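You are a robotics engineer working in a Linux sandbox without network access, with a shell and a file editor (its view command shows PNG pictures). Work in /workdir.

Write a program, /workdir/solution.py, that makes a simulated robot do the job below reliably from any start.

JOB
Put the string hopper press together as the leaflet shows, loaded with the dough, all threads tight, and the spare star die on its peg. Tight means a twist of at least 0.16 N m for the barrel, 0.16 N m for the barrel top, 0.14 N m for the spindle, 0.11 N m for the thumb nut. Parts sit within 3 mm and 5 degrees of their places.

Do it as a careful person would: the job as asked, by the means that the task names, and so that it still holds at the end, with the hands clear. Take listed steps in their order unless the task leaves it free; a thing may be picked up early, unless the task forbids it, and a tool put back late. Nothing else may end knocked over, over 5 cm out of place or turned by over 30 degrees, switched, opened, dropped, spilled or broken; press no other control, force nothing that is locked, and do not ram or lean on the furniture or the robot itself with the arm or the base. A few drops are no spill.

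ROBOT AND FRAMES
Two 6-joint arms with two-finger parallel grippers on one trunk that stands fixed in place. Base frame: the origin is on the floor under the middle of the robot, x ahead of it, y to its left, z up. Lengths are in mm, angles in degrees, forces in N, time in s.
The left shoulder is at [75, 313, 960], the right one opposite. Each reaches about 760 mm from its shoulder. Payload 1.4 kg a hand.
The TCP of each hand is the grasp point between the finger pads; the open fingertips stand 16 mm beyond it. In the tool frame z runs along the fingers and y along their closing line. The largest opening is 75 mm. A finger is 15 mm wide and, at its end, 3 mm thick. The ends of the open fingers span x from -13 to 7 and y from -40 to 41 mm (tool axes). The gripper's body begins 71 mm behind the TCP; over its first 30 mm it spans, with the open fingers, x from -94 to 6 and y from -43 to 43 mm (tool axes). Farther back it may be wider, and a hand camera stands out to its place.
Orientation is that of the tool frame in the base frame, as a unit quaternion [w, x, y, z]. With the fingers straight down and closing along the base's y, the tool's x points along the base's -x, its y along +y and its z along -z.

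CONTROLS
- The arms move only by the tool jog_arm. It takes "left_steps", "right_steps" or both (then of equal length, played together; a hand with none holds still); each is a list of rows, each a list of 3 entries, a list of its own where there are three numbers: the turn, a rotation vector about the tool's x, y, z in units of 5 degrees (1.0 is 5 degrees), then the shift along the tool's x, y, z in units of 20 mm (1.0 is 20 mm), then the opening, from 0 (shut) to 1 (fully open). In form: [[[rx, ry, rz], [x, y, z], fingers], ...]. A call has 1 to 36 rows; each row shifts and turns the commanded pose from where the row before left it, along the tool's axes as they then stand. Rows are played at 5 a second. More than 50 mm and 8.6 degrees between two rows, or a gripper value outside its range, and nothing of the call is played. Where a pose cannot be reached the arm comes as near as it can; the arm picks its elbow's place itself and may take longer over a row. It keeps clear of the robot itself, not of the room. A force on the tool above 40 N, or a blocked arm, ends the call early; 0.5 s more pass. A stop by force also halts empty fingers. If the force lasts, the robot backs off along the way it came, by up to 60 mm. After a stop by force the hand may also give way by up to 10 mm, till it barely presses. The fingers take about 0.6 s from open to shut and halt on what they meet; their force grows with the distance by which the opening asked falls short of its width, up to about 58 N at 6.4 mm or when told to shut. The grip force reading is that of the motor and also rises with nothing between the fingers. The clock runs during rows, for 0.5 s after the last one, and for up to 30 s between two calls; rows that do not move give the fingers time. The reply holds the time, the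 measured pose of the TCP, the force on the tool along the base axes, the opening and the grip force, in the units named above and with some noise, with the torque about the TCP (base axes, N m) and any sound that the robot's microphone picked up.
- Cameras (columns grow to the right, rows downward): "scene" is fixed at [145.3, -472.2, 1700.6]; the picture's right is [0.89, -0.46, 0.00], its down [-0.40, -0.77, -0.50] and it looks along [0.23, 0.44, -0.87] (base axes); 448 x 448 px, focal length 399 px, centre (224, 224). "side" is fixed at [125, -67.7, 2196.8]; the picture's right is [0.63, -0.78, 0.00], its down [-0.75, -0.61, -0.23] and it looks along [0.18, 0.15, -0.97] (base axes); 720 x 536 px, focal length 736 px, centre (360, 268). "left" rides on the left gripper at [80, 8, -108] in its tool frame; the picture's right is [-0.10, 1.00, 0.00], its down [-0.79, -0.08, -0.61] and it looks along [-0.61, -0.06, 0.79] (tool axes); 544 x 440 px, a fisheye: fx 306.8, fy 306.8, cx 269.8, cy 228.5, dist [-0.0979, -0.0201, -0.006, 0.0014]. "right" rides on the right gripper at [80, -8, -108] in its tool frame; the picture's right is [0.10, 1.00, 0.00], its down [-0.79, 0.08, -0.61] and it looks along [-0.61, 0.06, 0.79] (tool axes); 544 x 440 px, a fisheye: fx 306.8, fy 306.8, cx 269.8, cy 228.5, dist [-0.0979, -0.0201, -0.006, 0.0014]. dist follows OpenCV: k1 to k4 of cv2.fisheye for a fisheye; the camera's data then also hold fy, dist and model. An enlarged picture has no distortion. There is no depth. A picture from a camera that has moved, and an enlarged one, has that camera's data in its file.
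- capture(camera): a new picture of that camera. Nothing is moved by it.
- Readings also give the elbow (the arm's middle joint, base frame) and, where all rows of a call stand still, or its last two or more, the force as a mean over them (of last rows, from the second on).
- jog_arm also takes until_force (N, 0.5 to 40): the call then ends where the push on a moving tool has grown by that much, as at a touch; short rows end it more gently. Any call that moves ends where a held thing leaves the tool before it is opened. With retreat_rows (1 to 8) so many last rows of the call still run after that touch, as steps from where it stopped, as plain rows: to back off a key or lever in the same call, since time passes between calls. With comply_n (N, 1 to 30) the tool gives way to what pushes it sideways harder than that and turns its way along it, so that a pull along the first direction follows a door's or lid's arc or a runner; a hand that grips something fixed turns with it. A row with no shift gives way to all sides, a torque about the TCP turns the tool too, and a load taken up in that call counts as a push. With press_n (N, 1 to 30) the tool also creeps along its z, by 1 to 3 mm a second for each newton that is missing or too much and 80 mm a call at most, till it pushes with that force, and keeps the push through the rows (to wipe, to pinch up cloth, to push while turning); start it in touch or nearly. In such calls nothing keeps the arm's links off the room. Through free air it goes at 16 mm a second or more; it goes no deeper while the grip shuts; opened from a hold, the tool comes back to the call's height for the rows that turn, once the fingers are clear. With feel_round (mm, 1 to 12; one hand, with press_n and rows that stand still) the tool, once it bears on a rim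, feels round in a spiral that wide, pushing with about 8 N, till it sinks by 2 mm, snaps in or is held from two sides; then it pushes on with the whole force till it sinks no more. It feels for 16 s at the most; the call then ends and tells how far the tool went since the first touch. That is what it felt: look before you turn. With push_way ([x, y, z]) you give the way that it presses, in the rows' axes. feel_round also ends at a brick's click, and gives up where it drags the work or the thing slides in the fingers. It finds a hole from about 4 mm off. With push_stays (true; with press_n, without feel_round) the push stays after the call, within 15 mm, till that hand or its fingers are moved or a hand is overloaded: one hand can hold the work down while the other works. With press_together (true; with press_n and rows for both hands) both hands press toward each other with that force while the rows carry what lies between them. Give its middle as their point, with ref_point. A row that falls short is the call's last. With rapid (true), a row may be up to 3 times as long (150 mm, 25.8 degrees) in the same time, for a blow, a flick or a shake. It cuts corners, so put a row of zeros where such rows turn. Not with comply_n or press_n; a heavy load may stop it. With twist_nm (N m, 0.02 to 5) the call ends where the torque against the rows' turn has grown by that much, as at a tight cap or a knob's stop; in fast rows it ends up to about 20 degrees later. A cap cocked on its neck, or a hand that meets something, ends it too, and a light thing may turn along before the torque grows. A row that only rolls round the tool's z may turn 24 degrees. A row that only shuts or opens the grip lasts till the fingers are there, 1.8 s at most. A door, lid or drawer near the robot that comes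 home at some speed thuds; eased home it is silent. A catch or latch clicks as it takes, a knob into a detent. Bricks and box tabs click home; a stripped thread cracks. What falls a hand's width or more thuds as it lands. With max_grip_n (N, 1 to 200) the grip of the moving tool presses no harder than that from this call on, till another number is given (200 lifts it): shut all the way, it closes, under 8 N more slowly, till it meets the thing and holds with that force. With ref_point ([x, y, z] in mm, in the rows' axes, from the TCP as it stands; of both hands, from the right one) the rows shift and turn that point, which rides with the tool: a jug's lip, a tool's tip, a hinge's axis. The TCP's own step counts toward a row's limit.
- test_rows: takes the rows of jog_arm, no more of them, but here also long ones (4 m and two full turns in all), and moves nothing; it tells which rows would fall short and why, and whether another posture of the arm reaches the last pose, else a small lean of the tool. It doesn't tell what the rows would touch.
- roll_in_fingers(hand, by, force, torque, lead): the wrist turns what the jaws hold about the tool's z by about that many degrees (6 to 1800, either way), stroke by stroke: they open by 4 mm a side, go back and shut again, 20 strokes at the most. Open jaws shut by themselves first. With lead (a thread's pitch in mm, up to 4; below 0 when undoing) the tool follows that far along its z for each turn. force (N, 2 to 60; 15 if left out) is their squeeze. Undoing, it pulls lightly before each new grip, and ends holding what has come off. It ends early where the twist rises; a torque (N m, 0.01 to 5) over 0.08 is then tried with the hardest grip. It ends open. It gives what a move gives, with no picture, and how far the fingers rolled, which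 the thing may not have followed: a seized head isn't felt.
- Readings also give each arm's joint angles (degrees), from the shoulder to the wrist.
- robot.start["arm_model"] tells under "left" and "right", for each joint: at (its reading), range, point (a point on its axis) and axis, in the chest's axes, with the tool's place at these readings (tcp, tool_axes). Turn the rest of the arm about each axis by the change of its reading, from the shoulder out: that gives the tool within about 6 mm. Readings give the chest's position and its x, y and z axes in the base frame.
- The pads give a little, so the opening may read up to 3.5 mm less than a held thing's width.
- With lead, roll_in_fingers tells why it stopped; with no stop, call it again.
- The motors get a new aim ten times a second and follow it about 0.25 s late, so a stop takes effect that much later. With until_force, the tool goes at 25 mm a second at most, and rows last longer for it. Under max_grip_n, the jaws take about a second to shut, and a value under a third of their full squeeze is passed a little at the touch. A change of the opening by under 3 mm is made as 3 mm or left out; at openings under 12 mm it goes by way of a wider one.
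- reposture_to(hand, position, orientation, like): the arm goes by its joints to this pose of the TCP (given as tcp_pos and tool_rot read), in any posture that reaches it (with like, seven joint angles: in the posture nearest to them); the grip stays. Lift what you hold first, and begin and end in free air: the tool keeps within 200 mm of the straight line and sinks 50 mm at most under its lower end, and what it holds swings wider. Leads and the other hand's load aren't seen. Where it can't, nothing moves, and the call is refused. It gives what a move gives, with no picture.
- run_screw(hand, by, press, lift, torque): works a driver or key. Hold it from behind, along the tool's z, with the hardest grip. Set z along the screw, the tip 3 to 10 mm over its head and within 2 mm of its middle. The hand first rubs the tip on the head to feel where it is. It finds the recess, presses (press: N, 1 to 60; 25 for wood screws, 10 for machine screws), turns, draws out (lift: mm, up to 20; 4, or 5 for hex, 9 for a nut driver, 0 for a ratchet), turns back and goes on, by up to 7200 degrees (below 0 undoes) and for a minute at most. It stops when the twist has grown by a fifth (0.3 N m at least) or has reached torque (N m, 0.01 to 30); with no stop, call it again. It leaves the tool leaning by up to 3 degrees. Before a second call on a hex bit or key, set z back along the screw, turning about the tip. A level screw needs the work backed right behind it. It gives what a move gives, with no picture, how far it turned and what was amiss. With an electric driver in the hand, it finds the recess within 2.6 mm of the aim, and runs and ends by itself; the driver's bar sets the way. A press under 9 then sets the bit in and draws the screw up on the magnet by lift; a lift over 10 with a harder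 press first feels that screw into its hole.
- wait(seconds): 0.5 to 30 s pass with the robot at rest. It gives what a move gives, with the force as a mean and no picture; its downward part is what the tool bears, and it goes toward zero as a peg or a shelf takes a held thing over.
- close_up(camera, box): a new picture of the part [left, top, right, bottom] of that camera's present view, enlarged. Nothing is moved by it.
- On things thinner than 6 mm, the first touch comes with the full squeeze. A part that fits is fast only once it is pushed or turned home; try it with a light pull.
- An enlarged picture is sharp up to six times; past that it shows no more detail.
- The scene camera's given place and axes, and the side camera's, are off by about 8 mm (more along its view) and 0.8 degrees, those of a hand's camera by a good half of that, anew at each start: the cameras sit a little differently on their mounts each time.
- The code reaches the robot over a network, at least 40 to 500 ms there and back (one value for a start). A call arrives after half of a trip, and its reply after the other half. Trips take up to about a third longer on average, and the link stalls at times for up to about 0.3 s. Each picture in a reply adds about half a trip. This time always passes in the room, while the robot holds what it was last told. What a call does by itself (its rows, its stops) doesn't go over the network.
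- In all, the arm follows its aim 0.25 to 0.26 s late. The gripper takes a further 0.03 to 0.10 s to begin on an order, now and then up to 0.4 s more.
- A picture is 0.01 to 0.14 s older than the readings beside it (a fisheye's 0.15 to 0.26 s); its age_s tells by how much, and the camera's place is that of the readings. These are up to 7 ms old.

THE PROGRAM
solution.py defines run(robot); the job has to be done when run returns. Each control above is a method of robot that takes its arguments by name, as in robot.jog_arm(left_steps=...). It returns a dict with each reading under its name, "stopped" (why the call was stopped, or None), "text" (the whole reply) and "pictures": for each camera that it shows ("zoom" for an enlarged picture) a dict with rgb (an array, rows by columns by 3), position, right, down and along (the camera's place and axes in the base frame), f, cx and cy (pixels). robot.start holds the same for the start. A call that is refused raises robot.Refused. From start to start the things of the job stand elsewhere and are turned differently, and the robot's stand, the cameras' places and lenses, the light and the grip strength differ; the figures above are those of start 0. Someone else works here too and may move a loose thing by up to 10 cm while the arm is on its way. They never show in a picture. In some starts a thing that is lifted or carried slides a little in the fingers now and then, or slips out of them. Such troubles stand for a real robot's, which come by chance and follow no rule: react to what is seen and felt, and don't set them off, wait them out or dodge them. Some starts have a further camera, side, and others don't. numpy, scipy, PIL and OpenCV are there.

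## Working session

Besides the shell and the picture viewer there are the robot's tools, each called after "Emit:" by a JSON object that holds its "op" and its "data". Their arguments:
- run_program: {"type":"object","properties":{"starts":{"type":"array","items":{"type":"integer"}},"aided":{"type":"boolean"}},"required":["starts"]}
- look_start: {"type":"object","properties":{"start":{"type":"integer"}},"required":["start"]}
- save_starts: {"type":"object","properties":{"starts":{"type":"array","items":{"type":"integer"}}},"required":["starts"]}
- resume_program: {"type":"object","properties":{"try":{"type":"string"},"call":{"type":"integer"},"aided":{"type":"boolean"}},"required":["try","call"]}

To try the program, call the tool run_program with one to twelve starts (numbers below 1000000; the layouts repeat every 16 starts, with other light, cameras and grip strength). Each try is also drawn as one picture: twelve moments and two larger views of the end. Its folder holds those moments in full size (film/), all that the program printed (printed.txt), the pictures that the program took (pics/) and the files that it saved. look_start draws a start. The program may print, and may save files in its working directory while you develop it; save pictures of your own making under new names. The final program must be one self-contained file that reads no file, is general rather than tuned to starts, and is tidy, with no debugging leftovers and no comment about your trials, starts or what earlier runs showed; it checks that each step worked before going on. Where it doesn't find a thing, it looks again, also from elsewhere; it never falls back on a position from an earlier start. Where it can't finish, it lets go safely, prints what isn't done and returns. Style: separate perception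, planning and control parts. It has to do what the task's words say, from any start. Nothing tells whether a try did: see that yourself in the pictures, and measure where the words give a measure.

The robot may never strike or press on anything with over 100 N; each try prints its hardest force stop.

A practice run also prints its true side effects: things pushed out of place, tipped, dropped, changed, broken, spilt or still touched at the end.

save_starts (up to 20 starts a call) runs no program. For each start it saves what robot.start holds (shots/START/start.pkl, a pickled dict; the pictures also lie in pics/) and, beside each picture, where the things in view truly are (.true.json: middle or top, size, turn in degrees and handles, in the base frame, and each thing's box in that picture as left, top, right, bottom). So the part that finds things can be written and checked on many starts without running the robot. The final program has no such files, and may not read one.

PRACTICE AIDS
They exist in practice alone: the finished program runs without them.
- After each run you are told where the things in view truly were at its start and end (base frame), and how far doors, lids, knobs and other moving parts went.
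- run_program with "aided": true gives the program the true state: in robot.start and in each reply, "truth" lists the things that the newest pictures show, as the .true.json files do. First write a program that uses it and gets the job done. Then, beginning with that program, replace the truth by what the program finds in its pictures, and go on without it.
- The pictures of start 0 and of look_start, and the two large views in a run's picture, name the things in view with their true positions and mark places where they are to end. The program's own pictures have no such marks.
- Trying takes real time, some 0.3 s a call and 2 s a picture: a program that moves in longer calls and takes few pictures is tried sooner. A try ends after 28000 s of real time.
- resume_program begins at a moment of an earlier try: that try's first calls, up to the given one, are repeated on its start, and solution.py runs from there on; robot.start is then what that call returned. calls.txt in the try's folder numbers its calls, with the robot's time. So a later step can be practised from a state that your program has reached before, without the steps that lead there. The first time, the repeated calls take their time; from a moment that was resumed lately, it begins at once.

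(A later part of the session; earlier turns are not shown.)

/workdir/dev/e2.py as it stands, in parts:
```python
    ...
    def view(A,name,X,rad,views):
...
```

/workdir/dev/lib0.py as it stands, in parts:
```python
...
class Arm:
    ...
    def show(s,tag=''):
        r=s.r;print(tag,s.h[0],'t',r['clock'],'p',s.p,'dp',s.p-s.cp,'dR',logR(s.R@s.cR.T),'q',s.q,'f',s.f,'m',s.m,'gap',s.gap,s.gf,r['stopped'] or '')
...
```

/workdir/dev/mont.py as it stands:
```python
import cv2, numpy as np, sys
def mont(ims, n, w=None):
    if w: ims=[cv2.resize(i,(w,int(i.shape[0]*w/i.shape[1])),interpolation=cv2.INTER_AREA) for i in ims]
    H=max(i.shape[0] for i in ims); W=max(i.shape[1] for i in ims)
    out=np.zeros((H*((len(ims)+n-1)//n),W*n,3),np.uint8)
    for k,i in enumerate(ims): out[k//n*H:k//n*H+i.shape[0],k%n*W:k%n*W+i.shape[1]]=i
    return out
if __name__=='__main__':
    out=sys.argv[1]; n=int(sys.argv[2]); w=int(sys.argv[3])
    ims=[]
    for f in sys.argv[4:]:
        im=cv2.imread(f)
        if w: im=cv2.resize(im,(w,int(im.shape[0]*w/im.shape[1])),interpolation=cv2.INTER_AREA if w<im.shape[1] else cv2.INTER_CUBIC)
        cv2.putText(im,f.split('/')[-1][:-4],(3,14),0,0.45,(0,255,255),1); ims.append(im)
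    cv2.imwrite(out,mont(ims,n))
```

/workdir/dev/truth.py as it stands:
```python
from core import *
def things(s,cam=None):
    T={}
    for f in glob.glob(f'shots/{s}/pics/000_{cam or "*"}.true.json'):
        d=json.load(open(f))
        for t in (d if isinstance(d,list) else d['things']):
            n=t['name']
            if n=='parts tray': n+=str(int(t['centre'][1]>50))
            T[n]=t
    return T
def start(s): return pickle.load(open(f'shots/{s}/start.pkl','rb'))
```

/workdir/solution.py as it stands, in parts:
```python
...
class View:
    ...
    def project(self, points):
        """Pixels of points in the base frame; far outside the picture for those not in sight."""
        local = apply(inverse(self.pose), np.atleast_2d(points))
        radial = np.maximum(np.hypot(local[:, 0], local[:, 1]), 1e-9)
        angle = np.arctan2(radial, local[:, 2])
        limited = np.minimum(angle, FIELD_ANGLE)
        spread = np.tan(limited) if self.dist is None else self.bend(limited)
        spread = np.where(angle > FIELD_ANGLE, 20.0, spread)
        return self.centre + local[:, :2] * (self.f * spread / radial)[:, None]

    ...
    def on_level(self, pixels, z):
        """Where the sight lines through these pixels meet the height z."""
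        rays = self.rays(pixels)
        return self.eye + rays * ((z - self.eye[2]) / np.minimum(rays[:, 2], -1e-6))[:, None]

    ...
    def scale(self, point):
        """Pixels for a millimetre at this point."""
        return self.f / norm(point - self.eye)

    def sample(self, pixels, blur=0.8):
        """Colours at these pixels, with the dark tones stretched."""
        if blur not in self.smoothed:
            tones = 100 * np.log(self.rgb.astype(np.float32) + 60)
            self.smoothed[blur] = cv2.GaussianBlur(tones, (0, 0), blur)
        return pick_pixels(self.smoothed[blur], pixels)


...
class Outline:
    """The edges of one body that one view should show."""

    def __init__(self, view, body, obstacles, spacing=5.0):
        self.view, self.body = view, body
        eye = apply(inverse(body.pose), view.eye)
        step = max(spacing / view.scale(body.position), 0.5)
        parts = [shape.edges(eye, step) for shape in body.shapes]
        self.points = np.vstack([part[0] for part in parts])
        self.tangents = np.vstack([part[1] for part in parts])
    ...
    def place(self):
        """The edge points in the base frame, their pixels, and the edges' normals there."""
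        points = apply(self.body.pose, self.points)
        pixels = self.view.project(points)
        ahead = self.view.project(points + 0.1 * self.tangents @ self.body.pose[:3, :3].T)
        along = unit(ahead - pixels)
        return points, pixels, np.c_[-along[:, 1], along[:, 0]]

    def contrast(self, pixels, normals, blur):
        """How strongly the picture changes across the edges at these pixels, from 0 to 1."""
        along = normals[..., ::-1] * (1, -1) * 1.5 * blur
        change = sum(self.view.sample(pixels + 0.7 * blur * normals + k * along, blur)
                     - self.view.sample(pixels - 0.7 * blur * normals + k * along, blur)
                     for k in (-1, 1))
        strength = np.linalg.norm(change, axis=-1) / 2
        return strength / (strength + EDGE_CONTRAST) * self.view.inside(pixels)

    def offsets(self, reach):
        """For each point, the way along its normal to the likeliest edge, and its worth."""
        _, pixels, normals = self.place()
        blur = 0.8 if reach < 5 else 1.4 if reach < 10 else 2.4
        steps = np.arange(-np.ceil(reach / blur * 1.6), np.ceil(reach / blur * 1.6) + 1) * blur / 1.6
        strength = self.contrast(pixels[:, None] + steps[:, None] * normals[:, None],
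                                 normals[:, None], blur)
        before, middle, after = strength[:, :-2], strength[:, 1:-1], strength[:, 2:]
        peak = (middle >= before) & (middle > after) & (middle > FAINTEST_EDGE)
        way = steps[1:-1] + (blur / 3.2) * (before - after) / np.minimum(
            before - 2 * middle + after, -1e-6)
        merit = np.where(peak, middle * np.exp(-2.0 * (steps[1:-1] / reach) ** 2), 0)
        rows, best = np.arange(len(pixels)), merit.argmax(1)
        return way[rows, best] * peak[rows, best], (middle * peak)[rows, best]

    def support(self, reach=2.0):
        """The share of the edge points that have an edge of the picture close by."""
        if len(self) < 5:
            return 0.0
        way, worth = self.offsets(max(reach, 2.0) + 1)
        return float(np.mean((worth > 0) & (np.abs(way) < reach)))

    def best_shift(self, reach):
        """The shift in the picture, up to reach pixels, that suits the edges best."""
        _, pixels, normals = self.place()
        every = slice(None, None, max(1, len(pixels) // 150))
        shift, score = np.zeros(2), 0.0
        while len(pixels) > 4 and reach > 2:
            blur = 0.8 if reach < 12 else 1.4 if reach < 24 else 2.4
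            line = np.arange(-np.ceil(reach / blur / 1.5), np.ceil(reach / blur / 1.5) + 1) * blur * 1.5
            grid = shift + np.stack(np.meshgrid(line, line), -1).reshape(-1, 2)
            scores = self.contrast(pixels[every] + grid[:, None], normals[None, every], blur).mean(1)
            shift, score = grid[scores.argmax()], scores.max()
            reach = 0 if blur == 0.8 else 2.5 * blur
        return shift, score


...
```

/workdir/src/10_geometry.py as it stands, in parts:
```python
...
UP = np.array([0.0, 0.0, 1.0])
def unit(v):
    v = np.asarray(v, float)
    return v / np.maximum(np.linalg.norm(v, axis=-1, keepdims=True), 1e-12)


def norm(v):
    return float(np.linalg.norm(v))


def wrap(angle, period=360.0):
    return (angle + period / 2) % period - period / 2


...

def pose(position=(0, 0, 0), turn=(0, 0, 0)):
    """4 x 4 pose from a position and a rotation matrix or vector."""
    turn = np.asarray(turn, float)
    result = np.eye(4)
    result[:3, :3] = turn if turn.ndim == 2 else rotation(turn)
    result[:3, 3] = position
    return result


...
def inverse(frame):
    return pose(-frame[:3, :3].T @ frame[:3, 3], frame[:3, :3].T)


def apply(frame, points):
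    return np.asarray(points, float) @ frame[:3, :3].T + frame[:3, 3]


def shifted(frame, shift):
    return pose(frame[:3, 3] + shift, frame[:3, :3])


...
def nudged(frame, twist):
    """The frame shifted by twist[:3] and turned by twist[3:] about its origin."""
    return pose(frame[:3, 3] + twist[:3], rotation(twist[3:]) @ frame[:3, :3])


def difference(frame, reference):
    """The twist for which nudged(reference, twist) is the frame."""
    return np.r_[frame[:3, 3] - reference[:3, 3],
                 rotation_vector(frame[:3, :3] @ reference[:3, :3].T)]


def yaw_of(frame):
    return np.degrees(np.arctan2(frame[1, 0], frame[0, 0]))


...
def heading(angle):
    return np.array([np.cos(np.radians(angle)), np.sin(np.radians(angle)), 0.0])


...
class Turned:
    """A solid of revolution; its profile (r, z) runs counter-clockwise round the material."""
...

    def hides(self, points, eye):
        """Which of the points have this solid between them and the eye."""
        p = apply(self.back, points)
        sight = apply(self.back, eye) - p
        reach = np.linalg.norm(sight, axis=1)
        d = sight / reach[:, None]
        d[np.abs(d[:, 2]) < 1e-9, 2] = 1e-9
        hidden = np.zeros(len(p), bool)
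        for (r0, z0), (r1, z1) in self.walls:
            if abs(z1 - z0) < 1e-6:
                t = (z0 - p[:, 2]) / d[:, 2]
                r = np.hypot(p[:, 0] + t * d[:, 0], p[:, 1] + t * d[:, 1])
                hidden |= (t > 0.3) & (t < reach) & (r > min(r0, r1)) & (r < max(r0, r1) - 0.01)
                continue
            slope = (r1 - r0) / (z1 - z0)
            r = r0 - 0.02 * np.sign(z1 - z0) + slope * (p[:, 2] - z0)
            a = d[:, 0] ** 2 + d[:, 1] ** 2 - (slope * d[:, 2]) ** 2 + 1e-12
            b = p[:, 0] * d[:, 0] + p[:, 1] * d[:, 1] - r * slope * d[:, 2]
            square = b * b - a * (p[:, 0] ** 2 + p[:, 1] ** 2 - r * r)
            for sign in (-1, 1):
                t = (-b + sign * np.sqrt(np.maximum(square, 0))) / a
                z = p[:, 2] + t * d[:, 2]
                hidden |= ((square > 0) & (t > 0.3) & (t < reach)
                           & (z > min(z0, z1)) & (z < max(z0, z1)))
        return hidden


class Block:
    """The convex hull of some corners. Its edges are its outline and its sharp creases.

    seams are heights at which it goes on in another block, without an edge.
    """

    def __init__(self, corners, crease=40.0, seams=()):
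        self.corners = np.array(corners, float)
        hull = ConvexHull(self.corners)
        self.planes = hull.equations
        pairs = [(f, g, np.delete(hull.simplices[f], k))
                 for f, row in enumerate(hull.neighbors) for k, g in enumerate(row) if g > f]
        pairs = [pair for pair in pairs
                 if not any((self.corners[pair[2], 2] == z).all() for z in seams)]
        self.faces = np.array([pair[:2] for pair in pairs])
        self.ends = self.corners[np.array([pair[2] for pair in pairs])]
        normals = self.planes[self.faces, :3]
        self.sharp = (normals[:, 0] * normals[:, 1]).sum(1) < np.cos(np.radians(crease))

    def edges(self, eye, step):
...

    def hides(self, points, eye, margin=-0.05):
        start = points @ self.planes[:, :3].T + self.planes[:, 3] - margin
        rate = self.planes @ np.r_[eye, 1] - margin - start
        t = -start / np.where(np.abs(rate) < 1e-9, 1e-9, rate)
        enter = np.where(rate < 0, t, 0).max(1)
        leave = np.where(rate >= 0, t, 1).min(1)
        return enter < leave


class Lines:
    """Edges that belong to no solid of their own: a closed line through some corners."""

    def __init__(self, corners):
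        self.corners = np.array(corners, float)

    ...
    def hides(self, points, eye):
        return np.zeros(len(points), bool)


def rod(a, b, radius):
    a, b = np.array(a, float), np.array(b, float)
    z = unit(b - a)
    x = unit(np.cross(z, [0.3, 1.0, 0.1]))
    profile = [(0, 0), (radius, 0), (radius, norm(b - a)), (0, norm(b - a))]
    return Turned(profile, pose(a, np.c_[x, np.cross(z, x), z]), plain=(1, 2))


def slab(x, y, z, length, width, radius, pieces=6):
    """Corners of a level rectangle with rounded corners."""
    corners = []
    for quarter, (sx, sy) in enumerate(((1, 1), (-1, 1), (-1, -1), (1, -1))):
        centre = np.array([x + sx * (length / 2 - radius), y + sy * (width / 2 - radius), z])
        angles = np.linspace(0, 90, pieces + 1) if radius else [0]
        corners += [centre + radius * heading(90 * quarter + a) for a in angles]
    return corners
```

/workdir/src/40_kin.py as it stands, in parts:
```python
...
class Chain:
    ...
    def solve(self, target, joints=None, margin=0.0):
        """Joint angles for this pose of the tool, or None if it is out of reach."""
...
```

```bash
cd /workdir && cat > src/00_head.py <<'E'
"""Puts the string hopper press together as its leaflet shows.

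Lengths are in mm, angles in degrees, forces in N. Poses are 4 x 4 matrices; a twist is a
shift followed by a rotation vector, both along the base axes.
"""

from dataclasses import dataclass

import cv2
import numpy as np
from scipy.spatial import ConvexHull
from scipy.spatial.transform import Rotation


class Trouble(Exception):
    """A step did not work out."""
E
python3 - <<'E'
s=open('src/10_geometry.py').read()
# distances and hulls for the shapes
s=s.replace('''                           & (z > min(z0, z1)) & (z < max(z0, z1)))
        return hidden
''','''                           & (z > min(z0, z1)) & (z < max(z0, z1)))
        return hidden

    def distance(self, points):
        """How far the points lie outside the solid (negative inside)."""
        p = apply(self.back, points)
        flat = np.c_[np.hypot(p[:, 0], p[:, 1]), p[:, 2]]
        nearest, inside = np.full(len(p), np.inf), np.zeros(len(p), bool)
        for a, b in self.walls:
            share = np.clip((flat - a) @ (b - a) / ((b - a) @ (b - a)), 0, 1)
            nearest = np.minimum(nearest, np.hypot(*(flat - a - np.outer(share, b - a)).T))
            if a[1] != b[1]:
                share = (flat[:, 1] - a[1]) / (b[1] - a[1])
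                inside ^= (((flat[:, 1] >= a[1]) != (flat[:, 1] >= b[1]))
                           & (flat[:, 0] < a[0] + share * (b[0] - a[0])))
        return np.where(inside, -nearest, nearest)

    def hulls(self):
        """Corners of convex pieces whose pictures together make up the solid's picture."""
        ring = np.array([heading(angle) for angle in range(0, 360, 15)])
        return [apply(self.frame, np.vstack([ring * r + UP * z for r, z in (a, b)]))
                for a, b in self.walls if b[1] > a[1]]
''')
s=s.replace('''        return enter < leave
''','''        return enter < leave

    def distance(self, points):
        return (points @ self.planes[:, :3].T + self.planes[:, 3]).max(1)

    def hulls(self):
        return [self.corners]
''')
s=s.replace('''        return np.zeros(len(points), bool)


def rod''','''        return np.zeros(len(points), bool)

    def distance(self, points):
        return np.full(len(points), np.inf)

    def hulls(self):
        return []


class Group:
    """Shapes that stand together at some pose. Those of a blank group show no edges."""

    def __init__(self, shapes, frame=None, blank=False):
        self.shapes, self.blank = shapes, blank
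        self.pose = np.eye(4) if frame is None else frame.copy()

    @property
    def position(self):
        return self.pose[:3, 3]

    def edges(self, eye, step):
        eye = apply(inverse(self.pose), eye)
        parts = [(np.zeros((0, 3)),) * 2]
        parts += [shape.edges(eye, step) for shape in self.shapes if not self.blank]
        points, tangents = map(np.vstack, zip(*parts))
        return apply(self.pose, points), tangents @ self.pose[:3, :3].T

    def hides(self, points, eye):
        back = inverse(self.pose)
        points, eye = apply(back, points), apply(back, eye)
        hidden = np.zeros(len(points), bool)
        for shape in self.shapes:
            if not hidden.all():
                hidden[~hidden] = shape.hides(points[~hidden], eye)
        return hidden

    def distance(self, points):
        points = apply(inverse(self.pose), points)
        return np.min([shape.distance(points) for shape in self.shapes], 0)

    def hulls(self):
        return [apply(self.pose, hull) for shape in self.shapes for hull in shape.hulls()]


def rod''')
s=s.replace('''    def hides(self, points, eye, margin=-0.05):
        start = points @ self.planes[:, :3].T + self.planes[:, 3] - margin
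        rate = self.planes @ np.r_[eye, 1] - margin - start''','''    def hides(self, points, eye):
        start = points @ self.planes[:, :3].T + self.planes[:, 3] + 0.05
        rate = (eye - points) @ self.planes[:, :3].T''')
s=s.replace('''def yaw_of(frame):''','''def carry_twist(origin, point):
    """The matrix that turns a twist about the origin into the same motion told about the point."""
    matrix = np.eye(6)
    matrix[:3, 3:] = np.radians(np.cross(np.eye(3), point - origin)).T
    return matrix


def yaw_of(frame):''')
s+='''

def box(x, y, z):
    """The block between these ranges along the three axes."""
    return Block([(a, b, c) for a in x for b in y for c in z])
'''
open('src/10_geometry.py','w').write(s)
E
cat > src/20_models.py <<'E'


# ======================================================================
# The kit and the hand. Each part has its own frame, with z up from its underside.
# ======================================================================

PLATE = (-25.0, 183.6, 135.6, 30.0)     # middle along x, length, width, corner radius
PEG_X = -89.1                           # the stand's frame lies on the axis of its ring
RING_WIDTH, RING_TOP = 54.0, 82.0
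TRAY_FLOOR = 4.0


@dataclass(eq=False)
class Kind:
    """What is known of a part beforehand."""

    name: str
    shapes: list
    colours: tuple              # the colour classes that it shows
    height: float
    radius: float
    seat: tuple = (0, 0, 0)     # its place in the stand's frame
    period: float = 0.0         # the turn after which it looks the same; 0 if it is round
    rest: float = TRAY_FLOOR    # the height over the table at which it waits
    holder: tuple = ()          # shapes that stay behind when it is taken
    width: float = 0.0          # where it is gripped: its width there,
    grip: float = 0.0           # the height of the fingertips,
    squeeze: float = 30.0       # and the force


def stand_shapes():
    x, length, width, corner = PLATE
    levels = ((2.0, 1.4), (3.4, 0.0), (10.3, 0.0), (11.7, 1.4))
    plate = [c for z, cut in levels
             for c in slab(x, 0, z, length - 2 * cut, width - 2 * cut, corner - cut)]
    shapes = [
        Block(plate, crease=60),
        Turned([(20.4, 61), (36.03, 61), (36.03, 70), (27.02, 70), (27.02, 81.15), (26.4, 82),
                (24.8, 82), (24.1, 81.3), (24.1, 79), (20.4, 79), (20.4, 70)], plain=(5, 7)),
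        Turned([(0, 11.7), (13, 11.7), (13, 19.8), (2.7, 19.8), (2.7, 27.8), (1.45, 29.9),
                (0, 29.9)], pose((PEG_X, 0, 0)))]
    for out in map(heading, (0, 120, 240)):
        shapes += [rod(out * 55.85 + UP * 18, out * 54.4 + UP * 38, 4.2),
                   rod(out * 52.6 + UP * 46, out * 38.7 + UP * 60, 4.2),
                   Turned([(0, 11.7), (7.9, 11.7), (5.95, 16.7), (0, 16.7)], pose(out * 56.1))]
    return shapes


def handle_shapes():
    shapes = [box((-11, 11), (-11, 11), (3.5, 11.5)), Lines(slab(0, 0, 11.5, 9.8, 9.8, 0))]
    for side in (-1, 1):
        levels = ((0, 2), (2, 0), (13, 0), (15, 2))
        wood = [c for z, cut in levels
                for c in slab(41 * side, 0, z, 42 - 2 * cut, 18 - 2 * cut, 3 - cut, 2)]
        shapes += [Block(wood, crease=89), box((11 * side, 20 * side), (-7, 7), (3.5, 11.5))]
    return shapes


STAND = Kind("stand", stand_shapes(), ("red", "brass"), RING_TOP, 130, period=360, rest=0,
             width=RING_WIDTH, grip=74.5, squeeze=50)
STAR_DIE = Kind("star die", [Turned([(0, 0), (23.5, 0), (23.5, 3), (0, 3)])],
                ("pale",), 3, 23.5, (PEG_X, 0, 19.8), rest=14, width=47, grip=-2.5, squeeze=20)
BRASS_DIE = Kind("brass die", [Turned([(0, 0), (23, 0), (23.5, 0.5), (23.5, 2.5), (23, 3), (0, 3)],
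                                      plain=(1, 3))],
                 ("brass",), 3, 23.5, (0, 0, 79), rest=14, width=47, grip=-1.0, squeeze=20)
BARREL = Kind("barrel", [Turned([(27.5, 0), (31, 0), (31, 15), (26.6, 18), (26.6, 82), (22.5, 82),
                                 (22.5, 11), (27.5, 11)])],
              ("brass",), 82, 31, (0, 0, 71), width=53.2, grip=52, squeeze=40)
DOUGH = Kind("dough", [Turned([(0, 0), (18.7, 0), (20.7, 2), (20.7, 51), (18.7, 54), (0, 54)],
                              plain=(1, 3))],
             ("pale",), 54, 20.7, (0, 0, 82), width=41.4, grip=42, squeeze=4)
PISTON = Kind("piston", [Turned([(0, 0), (20.1, 0), (21.5, 1.4), (21.5, 8), (8, 8), (8, 24),
                                 (0, 24)], plain=(1,))],
              ("pale",), 24, 21.5, (0, 0, 136), width=16, grip=14, squeeze=30)
TOP = Kind("barrel top", [Turned([(27, 0), (30.5, 0), (30.5, 20.2), (26.4, 24.4), (11.1, 24.4),
                                  (11.1, 36.4), (5.8, 36.4), (5.3, 18), (27, 18)], plain=(7, 8))],
           ("brass",), 36.4, 30.5, (0, 0, 142), width=61, grip=8, squeeze=40)
SPINDLE = Kind("spindle", [Turned([(0, 0), (4.9, 0), (4.9, 60), (12, 60), (12, 72), (3, 72),
                                   (3, 88.5), (2, 90), (0, 90)], plain=(2, 5, 6)),
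                           box((-4.15, 4.15), (-4.15, 4.15), (72, 79.5))],
               ("pale",), 90, 12, (0, 0, 160), period=90, width=24, grip=63, squeeze=50,
               holder=(Turned([(6.2, 0), (11, 0), (11, 22), (6.2, 22)]),))
HANDLE = Kind("cross handle", handle_shapes(), ("wood", "pale"), 15, 63, (0, 0, 228.5), period=180,
              width=22, grip=5.5, squeeze=40)
NUT = Kind("thumb nut", [Turned([(0, 0), (11, 0), (11, 20), (6, 24), (0, 24)])],
           ("brass",), 24, 11, (0, 0, 240), width=22, grip=9, squeeze=30)
PARTS = (STAR_DIE, BRASS_DIE, BARREL, DOUGH, PISTON, TOP, SPINDLE, HANDLE, NUT)

FULL_GAP = 75.0
FINGERTIP = np.array([0.6, 0.0, 16.0])      # the middle between the fingers' ends, in tool axes
FINGER_FRONT = 6.55
# Cuts through a finger: z, back edge inside and outside, thickness in front and at the back.
FINGER_CUTS = ((16.0, -5.3, -5.3, 2.96, 2.96), (-10.65, -28.1, -28.1, 7.14, 7.04),
               (-32.0, -42.7, -48.7, 15.6, 14.65), (-50.0, -96.0, -96.0, 23.0, 18.0),
               (-60.0, -96.0, -96.0, 23.0, 18.0))
# Balls (x, y, z, radius) round the gripper's body, its camera and the wrist.
HAND_BALLS = np.array([(x, y, -80, 22) for x in (-80, -45, -10) for y in (-42, -14, 14, 42)]
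                      + [(88, y, -120, 26) for y in (-12, 12)] + [(45, 0, -135, 28)]
                      + [(-44, 0, z, 48) for z in (-130, -170, -210, -240)], float)


def finger_cut(index, gap, side):
    z, inner_back, outer_back, front, back = FINGER_CUTS[index]
    y = gap / 2 + 0.0246 * (FINGERTIP[2] - z)
    return np.array([(FINGER_FRONT, side * y, z), (inner_back, side * y, z),
                     (outer_back, side * (y + back), z), (FINGER_FRONT, side * (y + front), z)])


def hand_shapes(gap):
    """The gripper as its camera sees it; only the fingers' ends are modelled closely."""
    seams = [cut[0] for cut in FINGER_CUTS[1:]]
    pieces = [[Block(np.vstack([finger_cut(i, gap, side), finger_cut(i + 1, gap, side)]), 170, seams)
               for side in (-1, 1)] for i in range(len(FINGER_CUTS) - 1)]
    body = box((-100, 12), (-66, 66), (-200, -56))
    return [*pieces[0], *pieces[1], Group([*pieces[2], *pieces[3], body], blank=True)]


def hand_balls(gap):
    """Balls (x, y, z, radius) that cover the hand's surface, in tool axes."""
    points = []
    for side in (-1, 1):
        for i, rows in enumerate((6, 3, 3)):
            for share in np.arange(rows + (i == 2)) / rows:
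                cut = (1 - share) * finger_cut(i, gap, side) + share * finger_cut(i + 1, gap, side)
                for a, b in (cut[:2], cut[2:]):
                    points += list(np.linspace(a, b, 2 + int(norm(a - b) / 9)))
    return np.vstack([np.c_[points, np.zeros(len(points))], HAND_BALLS])
E
cat > src/30_fit.py <<'E'


# ======================================================================
# Perception: pictures, and fitting models to their edges
# ======================================================================

PIXEL_MIDDLE = 0.5
FIELD_ANGLE = 1.25      # radians off a camera's axis up to which its lens model is trusted
EDGE_CONTRAST = 12.0
FAINTEST_EDGE = 0.2
EDGE_NOISE = 1.2        # pixels


def camera_pose(picture):
    axes = np.array([picture["right"], picture["down"], picture["along"]], float).T
    return pose(picture["position"], Rotation.from_matrix(axes).as_matrix())


def pick_pixels(image, pixels):
    flat = np.asarray(pixels, np.float32).reshape(-1, 2)
    padded = np.resize(flat, (-(-len(flat) // 512), 512, 2))
    values = cv2.remap(image, padded, None, cv2.INTER_LINEAR, borderMode=cv2.BORDER_REPLICATE)
    return values.reshape(padded.shape[0] * 512, -1)[:len(flat)].reshape(*pixels.shape[:-1], -1)


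def ramp(values, low, high):
    return np.clip((values - low) / (high - low), 0, 1)


class View:
    """A picture, with the pose of its camera and the things known to stand before it."""

    def __init__(self, picture, frame=None):
        self.rgb = picture["rgb"]
        self.height, self.width = self.rgb.shape[:2]
        self.f = float(picture["f"])
        self.centre = np.array([picture["cx"], picture["cy"]], float) - PIXEL_MIDDLE
        self.dist = np.array(picture["dist"], float) if "dist" in picture else None
        self.pose = camera_pose(picture) if frame is None else frame
        self.screens = []
        self.smoothed, self.classes = {}, {}

    @property
    def eye(self):
        return self.pose[:3, 3]

    def bend(self, angle):
        k1, k2, k3, k4 = self.dist
        square = angle * angle
        return angle * (1 + square * (k1 + square * (k2 + square * (k3 + square * k4))))

    def project(self, points):
        """Pixels of points in the base frame; far outside the picture for those not in sight."""
        local = apply(inverse(self.pose), np.atleast_2d(points))
        radial = np.maximum(np.hypot(local[:, 0], local[:, 1]), 1e-9)
        angle = np.arctan2(radial, local[:, 2])
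        limited = np.minimum(angle, FIELD_ANGLE)
        spread = np.tan(limited) if self.dist is None else self.bend(limited)
        spread = np.where(angle > FIELD_ANGLE, 20.0, spread)
        return self.centre + local[:, :2] * (self.f * spread / radial)[:, None]

    def rays(self, pixels):
        flat = (np.atleast_2d(pixels) - self.centre) / self.f
        if self.dist is not None:
            radial = np.maximum(np.linalg.norm(flat, axis=1), 1e-9)
            angles = np.linspace(0, FIELD_ANGLE, 200)
            flat = flat * (np.tan(np.interp(radial, self.bend(angles), angles)) / radial)[:, None]
        return unit(np.c_[flat, np.ones(len(flat))]) @ self.pose[:3, :3].T

    def on_level(self, pixels, z):
        """Where the sight lines through these pixels meet the height z."""
        rays = self.rays(pixels)
        return self.eye + rays * ((z - self.eye[2]) / np.minimum(rays[:, 2], -1e-6))[:, None]

    def inside(self, pixels, margin=2):
        return ((pixels >= margin) & (pixels <= (self.width - 1 - margin,
                                                 self.height - 1 - margin))).all(-1)

    def shows(self, points):
        return self.inside(self.project(points)) & ~Group(self.screens).hides(points, self.eye)

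    def scale(self, point):
        """Pixels for a millimetre at this point."""
        return self.f / norm(point - self.eye)

    def sample(self, pixels, blur=0.8):
        """Colours at these pixels, with the dark tones stretched."""
        if blur not in self.smoothed:
            tones = 100 * np.log(self.rgb.astype(np.float32) + 60)
            self.smoothed[blur] = cv2.GaussianBlur(tones, (0, 0), blur)
        return pick_pixels(self.smoothed[blur], pixels)

    def colour(self, *names):
        """How much each pixel belongs to one of these colour classes, from 0 to 1."""
        if not self.classes:
            rgb = cv2.GaussianBlur(self.rgb.astype(np.float32), (0, 0), 0.8) + 4
            hue, saturation, value = cv2.split(cv2.cvtColor(rgb, cv2.COLOR_RGB2HSV))
            hue = wrap(hue)
            green = ramp(rgb[..., 1] / np.maximum(rgb[..., 0], rgb[..., 2]), 1.04, 1.10)
            self.classes = {
                "green": green * ramp(value, 35, 55),
                "red": ramp(abs(hue - 3), 15, 9) * ramp(saturation, 0.32, 0.45),
                "wood": ramp(abs(hue - 22), 15, 10) * ramp(saturation, 0.3, 0.4),
                "brass": ramp(abs(hue - 43), 22, 15) * ramp(saturation, 0.36, 0.5),
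                "pale": ramp(saturation, 0.34, 0.24) * ramp(value, 100, 135) * (1 - green)}
        return np.max([self.classes[name] for name in names], 0).astype(np.float32)

    def silhouette(self, body):
        mask = np.zeros((self.height, self.width), np.uint8)
        for hull in body.hulls():
            corners = np.round(16 * self.project(hull)).astype(np.int32)
            cv2.fillConvexPoly(mask, cv2.convexHull(corners), 1, cv2.LINE_8, 4)
        return mask


class Outline:
    """The edges of one body that one view should show."""

    def __init__(self, view, body, obstacles=(), spacing=5.0):
        self.view, self.body = view, body
        step = max(spacing / view.scale(body.position), 0.5)
        points, tangents = body.edges(view.eye, step)
        seen = view.inside(view.project(points), 4)
        seen[seen] = ~Group([body, *obstacles]).hides(points[seen], view.eye)
        self.points = apply(inverse(body.pose), points[seen])
        self.tangents = tangents[seen] @ body.pose[:3, :3]

    def __len__(self):
        return len(self.points)

    def place(self):
        """The edge points in the base frame, their pixels, and the edges' normals there."""
        points = apply(self.body.pose, self.points)
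        pixels = self.view.project(points)
        ahead = self.view.project(points + 0.1 * self.tangents @ self.body.pose[:3, :3].T)
        along = unit(ahead - pixels)
        return points, pixels, np.c_[-along[:, 1], along[:, 0]]

    def contrast(self, pixels, normals, blur):
        """How strongly the picture changes across the edges at these pixels, from 0 to 1."""
        along = normals[..., ::-1] * (1, -1) * 1.5 * blur
        change = sum(self.view.sample(pixels + 0.7 * blur * normals + k * along, blur)
                     - self.view.sample(pixels - 0.7 * blur * normals + k * along, blur)
                     for k in (-1, 1))
        strength = np.linalg.norm(change, axis=-1) / 2
        return strength / (strength + EDGE_CONTRAST) * self.view.inside(pixels)

    def offsets(self, reach):
        """For each point, the way along its normal to the likeliest edge, and its worth."""
        _, pixels, normals = self.place()
        blur = 0.8 if reach < 5 else 1.4 if reach < 10 else 2.4
        count = np.ceil(reach / blur * 1.6)
        steps = np.arange(-count, count + 1) * blur / 1.6
        strength = self.contrast(pixels[:, None] + steps[:, None] * normals[:, None],
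                                 normals[:, None], blur)
        before, middle, after = strength[:, :-2], strength[:, 1:-1], strength[:, 2:]
        peak = (middle >= before) & (middle > after) & (middle > FAINTEST_EDGE)
        way = steps[1:-1] + (blur / 3.2) * (before - after) / np.minimum(
            before - 2 * middle + after, -1e-6)
        merit = np.where(peak, middle * np.exp(-2.0 * (steps[1:-1] / reach) ** 2), 0)
        rows, best = np.arange(len(pixels)), merit.argmax(1)
        return way[rows, best] * peak[rows, best], (middle * peak)[rows, best]

    def support(self, reach=2.0):
        """The share of the edge points that have an edge of the picture close by."""
        if len(self) < 8:
            return 0.0
        way, worth = self.offsets(max(reach, 2.0) + 1)
        return float(np.mean((worth > 0) & (np.abs(way) < reach)))

    def best_shift(self, reach):
        """The shift in the picture, up to reach pixels, that suits the edges best."""
        _, pixels, normals = self.place()
        every = slice(None, None, max(1, len(pixels) // 150))
        shift = np.zeros(2)
        while reach > 2:
            blur = 0.8 if reach < 12 else 1.4 if reach < 24 else 2.4
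            count = np.ceil(reach / blur / 1.5)
            line = np.arange(-count, count + 1) * blur * 1.5
            grid = shift + np.stack(np.meshgrid(line, line), -1).reshape(-1, 2)
            scores = self.contrast(pixels[every] + grid[:, None], normals[None, every], blur)
            shift = grid[scores.mean(1).argmax()]
            reach = 0 if blur == 0.8 else 2.5 * blur
        return shift


@dataclass
class Fit:
    """Where a body was seen, how surely, and the share of its edges that bear it out."""

    pose: np.ndarray
    covariance: np.ndarray
    support: float


def fit_edges(view, expected, spread, obstacles=(), slide=0.0, reach=8.0):
    """Moves a body from its expected pose till it lies on the picture's edges.

    spread is that pose's covariance, or its six standard deviations. The body is first slid
    across the picture by up to slide mm; then edges are sought up to reach pixels away.
    """
    covariance = np.asarray(spread, float)
    covariance = covariance if covariance.ndim == 2 else np.diag(covariance ** 2)
    prior = np.linalg.inv(covariance)
    body, obstacles = Group(expected.shapes, expected.pose), [*view.screens, *obstacles]
    outline = Outline(view, body, obstacles)
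    if slide and len(outline) >= 8:
        middle = outline.place()[0].mean(0)
        shift = outline.best_shift(min(slide * view.scale(middle), 90))
        ray = view.rays(view.project(middle) + shift)[0]
        body.pose = shifted(body.pose, view.eye + ray * norm(middle - view.eye) - middle)
    reaches = [r for r in (20, 14, 10, 7, 5, 3, 2, 2) if r <= reach]
    for stage, radius in enumerate(reaches):
        if stage == len(reaches) - 2 or (stage == 0 and slide) or radius == 10:
            outline = Outline(view, body, obstacles)
        if len(outline) < 8:
            return Fit(expected.pose, covariance, 0.0)
        _, pixels, normals = outline.place()
        way, worth = outline.offsets(radius)
        found = pixels + way[:, None] * normals
        for _ in range(3):
            points = apply(body.pose, outline.points)
            pixels = view.project(points)
            gradient = np.stack([((view.project(points + 0.05 * axis) - pixels) * normals).sum(1)
                                 for axis in np.eye(3)], 1) / 0.05
            rates = np.c_[gradient, np.radians(np.cross(points - body.position, gradient))]
            miss = ((found - pixels) * normals).sum(1)
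            weight = worth / (1 + (3 * miss / radius) ** 2) ** 2 / max(EDGE_NOISE, radius / 2) ** 2
            matrix = prior + rates.T @ (rates * weight[:, None])
            vector = prior @ difference(expected.pose, body.pose) + rates.T @ (miss * weight)
            body.pose = nudged(body.pose, np.linalg.solve(matrix, vector))
    return Fit(body.pose, np.linalg.inv(matrix), outline.support())
E
cat > src/32_search.py <<'E'


# ======================================================================
# Perception: searching a picture for a part
# ======================================================================

WORK_AREA = ((120.0, 800.0), (-560.0, 640.0))       # what the arms can reach of the table


def in_work_area(point):
    return all(low < value < high for value, (low, high) in zip(point, WORK_AREA))


def waiting(kind, frame):
    """The part as it waits to be taken."""
    return Group([*kind.shapes, Group(kind.holder, blank=True)], frame)


def blind_spots(view):
    """The pixels in which the hand or what it holds is in the way."""
    if "blind" not in view.classes:
        size = (view.width // 6, view.height // 6)
        pixels = (np.stack(np.meshgrid(*map(np.arange, size)), -1).reshape(-1, 2) + 0.5) * 6
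        hidden = Group(view.screens).hides(view.eye + 400 * view.rays(pixels), view.eye)
        mask = cv2.dilate(hidden.reshape(size[::-1]).astype(np.float32), np.ones((2, 2)))
        view.classes["blind"] = cv2.resize(mask, (view.width, view.height))
    return view.classes["blind"]


def match_colour(view, kind, body, reach=0):
    """Slides the part's silhouette by up to reach pixels to where its colour fills it and ends.

    Returns a score of at most 1, and the shift.
    """
    shape = view.silhouette(Group(kind.shapes, body.pose))
    left, top, width, height = cv2.boundingRect(shape)
    rim = max(2, int(0.12 * np.sqrt(shape.sum())))
    if not 12 < shape.sum() < 0.5 * shape.size:
        return 0.0, np.zeros(2)
    pad = rim + reach

    def window(image, margin):
        image = cv2.copyMakeBorder(image, pad, pad, pad, pad, cv2.BORDER_CONSTANT, value=0)
        return image[top + pad - margin:top + pad + height + margin,
                     left + pad - margin:left + pad + width + margin].astype(np.float32)

    inner = window(shape, rim)
    outer = cv2.dilate(inner, cv2.getStructuringElement(cv2.MORPH_ELLIPSE, (2 * rim + 1,) * 2)) - inner
    seen = window(1 - blind_spots(view), pad)
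    colour = window(view.colour(*kind.colours), pad) * seen
    filled, spilt = (cv2.matchTemplate(colour, mask, cv2.TM_CCORR) / np.maximum(
        cv2.matchTemplate(seen, mask, cv2.TM_CCORR), 0.75 * mask.sum()) for mask in (inner, outer))
    _, score, _, place = cv2.minMaxLoc(filled - spilt)
    return score, np.array(place, float) - reach


def colour_candidates(view, kind, table):
    """Poses at which patches of the part's colour could be the part, the likeliest first."""
    mask = (view.colour(kind.colours[0]) * (1 - blind_spots(view)) > 0.5).astype(np.uint8)
    mask = cv2.morphologyEx(mask, cv2.MORPH_CLOSE, np.ones((3, 3)))
    _, _, stats, middles = cv2.connectedComponentsWithStats(mask)
    lift = UP * kind.height * (0.2 if kind is STAND else 0.7)
    level, found = table + kind.rest + lift[2], []
    for (_, _, width, height, area), middle in zip(stats[1:], middles[1:]):
        spot = view.on_level(middle, level)[0]
        size = view.scale(spot) * kind.radius
        if not in_work_area(spot) or not 0.1 * size < np.sqrt(area) < 3 * size + 60 * view.scale(spot):
            continue
        tried = []
        for yaw in np.arange(0, kind.period, 12) if kind.period > 90 else [0]:
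            body = Group(kind.shapes, pose(spot - lift, UP * yaw))
            for reach in (int(max(width / 2, height / 2, size)), 3):
                score, shift = match_colour(view, kind, body, reach)
                moved = view.on_level(view.project(body.position + lift) + shift, level)[0]
                body.pose[:3, 3] = moved - lift
                if score < 0.2:
                    break
            tried.append((score, body.pose))
        found += sorted(tried, key=lambda item: -item[0])[:3]
    return [frame for score, frame in sorted(found, key=lambda item: -item[0]) if score > 0.25]


def search(view, kind, table, doubt=3.0, most=4):
    """Sightings (score, pose) of the part in the view, the best first.

    doubt is how far the table's height and the camera's place may be off.
    """
    spread = (15, 15, doubt + 2, doubt / 6, doubt / 6, 10 if kind.period > 90 else 0.01)
    sightings = []
    for frame in colour_candidates(view, kind, table)[:most]:
        seen = fit_edges(view, waiting(kind, frame), spread, reach=10 if kind is STAND else 5)
        body = waiting(kind, seen.pose)
        edges = Outline(view, body, view.screens).support(1.2)
        sightings.append((edges * max(match_colour(view, kind, body, 1)[0], 0), seen.pose))
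    return sorted(sightings, key=lambda item: -item[0])
E
cat > dev/core.py <<'E'
import glob,os,sys,pickle,json,time
_d=os.path.dirname(os.path.abspath(__file__))
for _f in sorted(glob.glob(_d+'/../src/*.py')): exec(compile(open(_f).read(),_f,'exec'))
np.set_printoptions(precision=2,suppress=True,linewidth=170)
from mont import mont
def overlay(view,bodies,scale=1,flip=True):
    im=cv2.resize(view.rgb[...,::-1],None,fx=scale,fy=scale,interpolation=cv2.INTER_CUBIC)
    for b in bodies:
        o=Outline(view,b,[x for x in [*view.screens,*bodies] if x is not b])
        if len(o)<1: continue
        _,px,n=o.place();way,w=o.offsets(3)
        for p,a,b in zip(px,way,w):
            cv2.circle(im,tuple(np.round(((p+0.5)*scale-0.5)*16).astype(int)),int(16*0.9),(255,255,0) if b>0 and abs(a)<1.5 else (255,0,255),-1,cv2.LINE_AA,4)
    return im[::-1,::-1].copy() if flip else im
def tool_of(r,h):
    q=r[h+'_tool_rot'];return pose(r[h+'_tcp_pos'],Rotation.from_quat([*q[1:],q[0]]).as_matrix())
TRUE={'stand':'press stand','dough':'dough roll'}
E
cat > dev/t1.py <<'E'
from truth import *
for s in range(int(sys.argv[1]),int(sys.argv[2])):
    st=start(s)
    for cam in ('scene','left','right'):
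        v=View(st['pictures'][cam]);T=things(s,cam);t0=time.time();out=[]
        if cam!='scene': v.screens=[Group(hand_shapes(75),tool_of(st,cam))]
        for k in (STAND,*PARTS) if cam!='scene' else (STAND,):
            S=search(v,k,720,doubt=15);t=T.get(TRUE.get(k.name,k.name));good=bad=0
            for sc,f in S:
                u=v.project(f[:3,3]+UP*k.height/2)[0];c=v.project(Group(k.shapes,f).hulls()[0]).mean(0)
                if t and t['box'][0]<=u[0]<=t['box'][2] and t['box'][1]-3<=u[1]<=t['box'][3]+3 and (k is not STAND or abs(wrap(yaw_of(f)-t['yaw']))<12): good=max(good,sc)
                else: bad=max(bad,sc)
            out.append(f"{k.name[:4]+k.name[-1]}:{'%2d'%(good*100) if t else '--'}/{bad*100:2.0f}")
        print(s,cam[:2],*out,'%.1fs'%(time.time()-t0))
E
python3 dev/t1.py 0 8
```

```text
0 sc stand:78/51 1.0sTraceback (most recent call last):
  File "/workdir/dev/t1.py", line 11, in <module>
    if t and t['box'][0]<=u[0]<=t['box'][2] and t['box'][1]-3<=u[1]<=t['box'][3]+3 and (k is not STAND or abs(wrap(yaw_of(f)-t['yaw']))<12): good=max(good,sc)
             ~^^^^^^^
KeyError: 'box'
```

```bash
cd /workdir && sed -i "s/t=T.get(TRUE.get(k.name,k.name));/t=T.get(TRUE.get(k.name,k.name));t=t if t and 'box' in t else None;/" dev/t1.py && export OMP_NUM_THREADS=1 OPENBLAS_NUM_THREADS=1 && (python3 dev/t1.py 0 8 > /tmp/a & python3 dev/t1.py 8 16 > /tmp/b; wait; cat /tmp/a /tmp/b)
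```

```text
0 sc stand:78/51 1.0s
0 le stand:52/13 stare: 0/30 brase:56/33 barrl:66/13 dough: 0/24 pistn: 0/20 barrp:--/39 spine: 0/20 crose: 0/ 0 thumt: 0/59 1.2s
0 ri stand:62/16 stare:--/51 brase: 0/37 barrl:58/64 dough: 0/24 pistn:65/24 barrp:46/41 spine:29/14 crose:56/26 thumt:66/18 1.4s
1 sc stand:80/ 0 1.0s
1 le stand:75/34 stare:89/47 brase:87/71 barrl:69/29 dough:64/24 pistn:54/28 barrp:75/34 spine: 0/15 crose:47/23 thumt:51/42 2.9s
1 ri stand: 0/14 stare:55/87 brase:36/31 barrl:60/17 dough:25/40 pistn:80/37 barrp:43/32 spine: 0/25 crose:62/28 thumt:65/35 2.3s
2 sc stand: 0/ 0 0.6s
2 le stand:59/46 stare:86/58 brase:51/42 barrl:78/17 dough:65/27 pistn:48/27 barrp:53/30 spine: 0/28 crose:59/ 0 thumt:49/31 1.9s
2 ri stand:72/42 stare:74/86 brase:67/25 barrl:83/56 dough:68/34 pistn:76/43 barrp:67/39 spine: 0/20 crose:56/ 0 thumt:70/32 2.0s
3 sc stand: 0/ 0 0.3s
3 le stand:37/25 stare: 0/ 8 brase:62/39 barrl:75/18 dough:--/27 pistn: 0/26 barrp:--/37 spine: 0/20 crose:47/ 0 thumt: 0/36 1.5s
3 ri stand:38/31 stare:36/45 brase:57/35 barrl:52/26 dough:40/30 pistn:68/34 barrp:34/32 spine: 0/18 crose:56/ 0 thumt:59/30 2.7s
4 sc stand:83/38 1.2s
4 le stand:80/33 stare:89/60 brase:76/45 barrl:81/27 dough:77/41 pistn:63/39 barrp:76/31 spine:36/21 crose:55/13 thumt:76/32 1.4s
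4 ri stand: 0/38 stare:82/88 brase:54/32 barrl:58/51 dough:74/27 pistn:74/50 barrp:73/30 spine:20/15 crose:73/30 thumt:67/26 2.0s
5 sc stand:69/ 0 0.9s
5 le stand: 0/23 stare:77/60 brase:59/49 barrl:63/18 dough:67/20 pistn:73/24 barrp:48/37 spine:32/21 crose:55/ 0 thumt:54/26 2.1s
5 ri stand:51/ 0 stare:--/46 brase: 0/52 barrl:40/ 0 dough: 0/27 pistn:59/16 barrp: 0/33 spine: 0/14 crose:54/ 0 thumt:60/41 2.1s
6 sc stand:72/52 1.0s
6 le stand:74/30 stare:83/61 brase:67/21 barrl:39/12 dough:82/23 pistn:77/45 barrp: 0/26 spine:44/ 0 crose:63/ 0 thumt:77/27 2.4s
6 ri stand:67/49 stare: 0/49 brase: 0/41 barrl:51/30 dough:70/28 pistn:57/41 barrp:63/38 spine:--/33 crose:50/29 thumt:65/45 1.2s
7 sc stand:71/47 1.0s
7 le stand:60/42 stare:44/30 brase:58/43 barrl:79/21 dough:66/22 pistn: 0/30 barrp:--/44 spine: 0/21 crose:46/ 0 thumt: 0/35 1.2s
7 ri stand: 0/23 stare:70/88 brase:83/34 barrl:50/19 dough:50/24 pistn:70/39 barrp:57/34 spine: 0/14 crose:52/ 8 thumt:64/25 1.7s
8 sc stand:76/ 0 0.4s
8 le stand: 0/52 stare:80/62 brase:63/32 barrl: 0/24 dough: 0/17 pistn:42/37 barrp:80/17 spine:39/20 crose:39/ 0 thumt:69/34 1.4s
8 ri stand:69/51 stare: 0/51 brase: 0/45 barrl:59/22 dough: 0/22 pistn:60/ 0 barrp: 0/46 spine:--/34 crose:58/29 thumt:63/34 1.4s
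9 sc stand:62/ 0 1.3s
9 le stand:70/ 0 stare:83/51 brase:83/40 barrl:34/13 dough:72/31 pistn:53/45 barrp:60/36 spine:24/22 crose:39/43 thumt:59/45 3.2s
9 ri stand:36/20 stare: 0/86 brase:69/29 barrl:83/25 dough:64/37 pistn:78/35 barrp:77/27 spine: 0/27 crose:58/23 thumt:80/31 1.6s
10 sc stand: 9/11 0.5s
10 le stand:64/41 stare:91/ 9 brase:65/45 barrl:58/18 dough: 0/25 pistn: 0/33 barrp:--/38 spine: 0/20 crose:44/54 thumt: 0/35 1.2s
10 ri stand: 0/ 9 stare:61/94 brase:37/25 barrl:65/37 dough:25/29 pistn:76/37 barrp:51/27 spine:35/14 crose:74/ 0 thumt:70/27 1.7s
11 sc stand:78/ 0 1.3s
11 le stand:79/37 stare:85/85 brase:68/18 barrl: 0/10 dough:73/22 pistn:78/26 barrp:11/23 spine:27/20 crose:62/ 0 thumt:70/30 1.9s
11 ri stand:64/48 stare:--/52 brase: 0/40 barrl:73/15 dough: 0/22 pistn:58/28 barrp: 0/48 spine:27/14 crose:44/ 0 thumt:77/48 1.9s
12 sc stand:82/ 0 1.3s
12 le stand:77/ 0 stare:85/45 brase:67/19 barrl:52/25 dough:72/48 pistn:62/26 barrp:81/36 spine: 0/28 crose:28/13 thumt:55/24 2.2s
12 ri stand: 0/29 stare:64/72 brase:63/40 barrl:64/55 dough: 0/30 pistn:68/42 barrp:79/59 spine: 0/19 crose:57/ 0 thumt:65/22 2.2s
13 sc stand:81/52 1.6s
13 le stand:70/27 stare:89/82 brase:81/28 barrl:74/16 dough:75/18 pistn:74/30 barrp:40/40 spine:42/17 crose:54/32 thumt:61/29 2.2s
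13 ri stand: 0/33 stare:76/59 brase:63/26 barrl:83/39 dough:63/34 pistn:76/47 barrp:70/43 spine:17/20 crose:67/ 0 thumt:74/20 2.4s
14 sc stand:80/ 0 0.7s
14 le stand:67/31 stare:90/52 brase:79/40 barrl:38/11 dough:65/30 pistn:57/32 barrp:--/39 spine: 0/17 crose:47/ 0 thumt:45/20 1.8s
14 ri stand:48/44 stare: 0/58 brase: 0/46 barrl:66/19 dough: 0/13 pistn:51/18 barrp:47/37 spine: 0/20 crose:47/25 thumt:65/32 1.0s
15 sc stand:76/44 0.9s
15 le stand:51/35 stare:88/55 brase:94/41 barrl:74/27 dough:52/22 pistn:66/39 barrp:53/36 spine: 0/38 crose:22/ 0 thumt:38/26 1.6s
15 ri stand: 0/10 stare:76/85 brase:56/34 barrl:74/26 dough: 0/35 pistn:67/44 barrp:77/47 spine: 0/16 crose:56/ 0 thumt:66/28 1.7s
```

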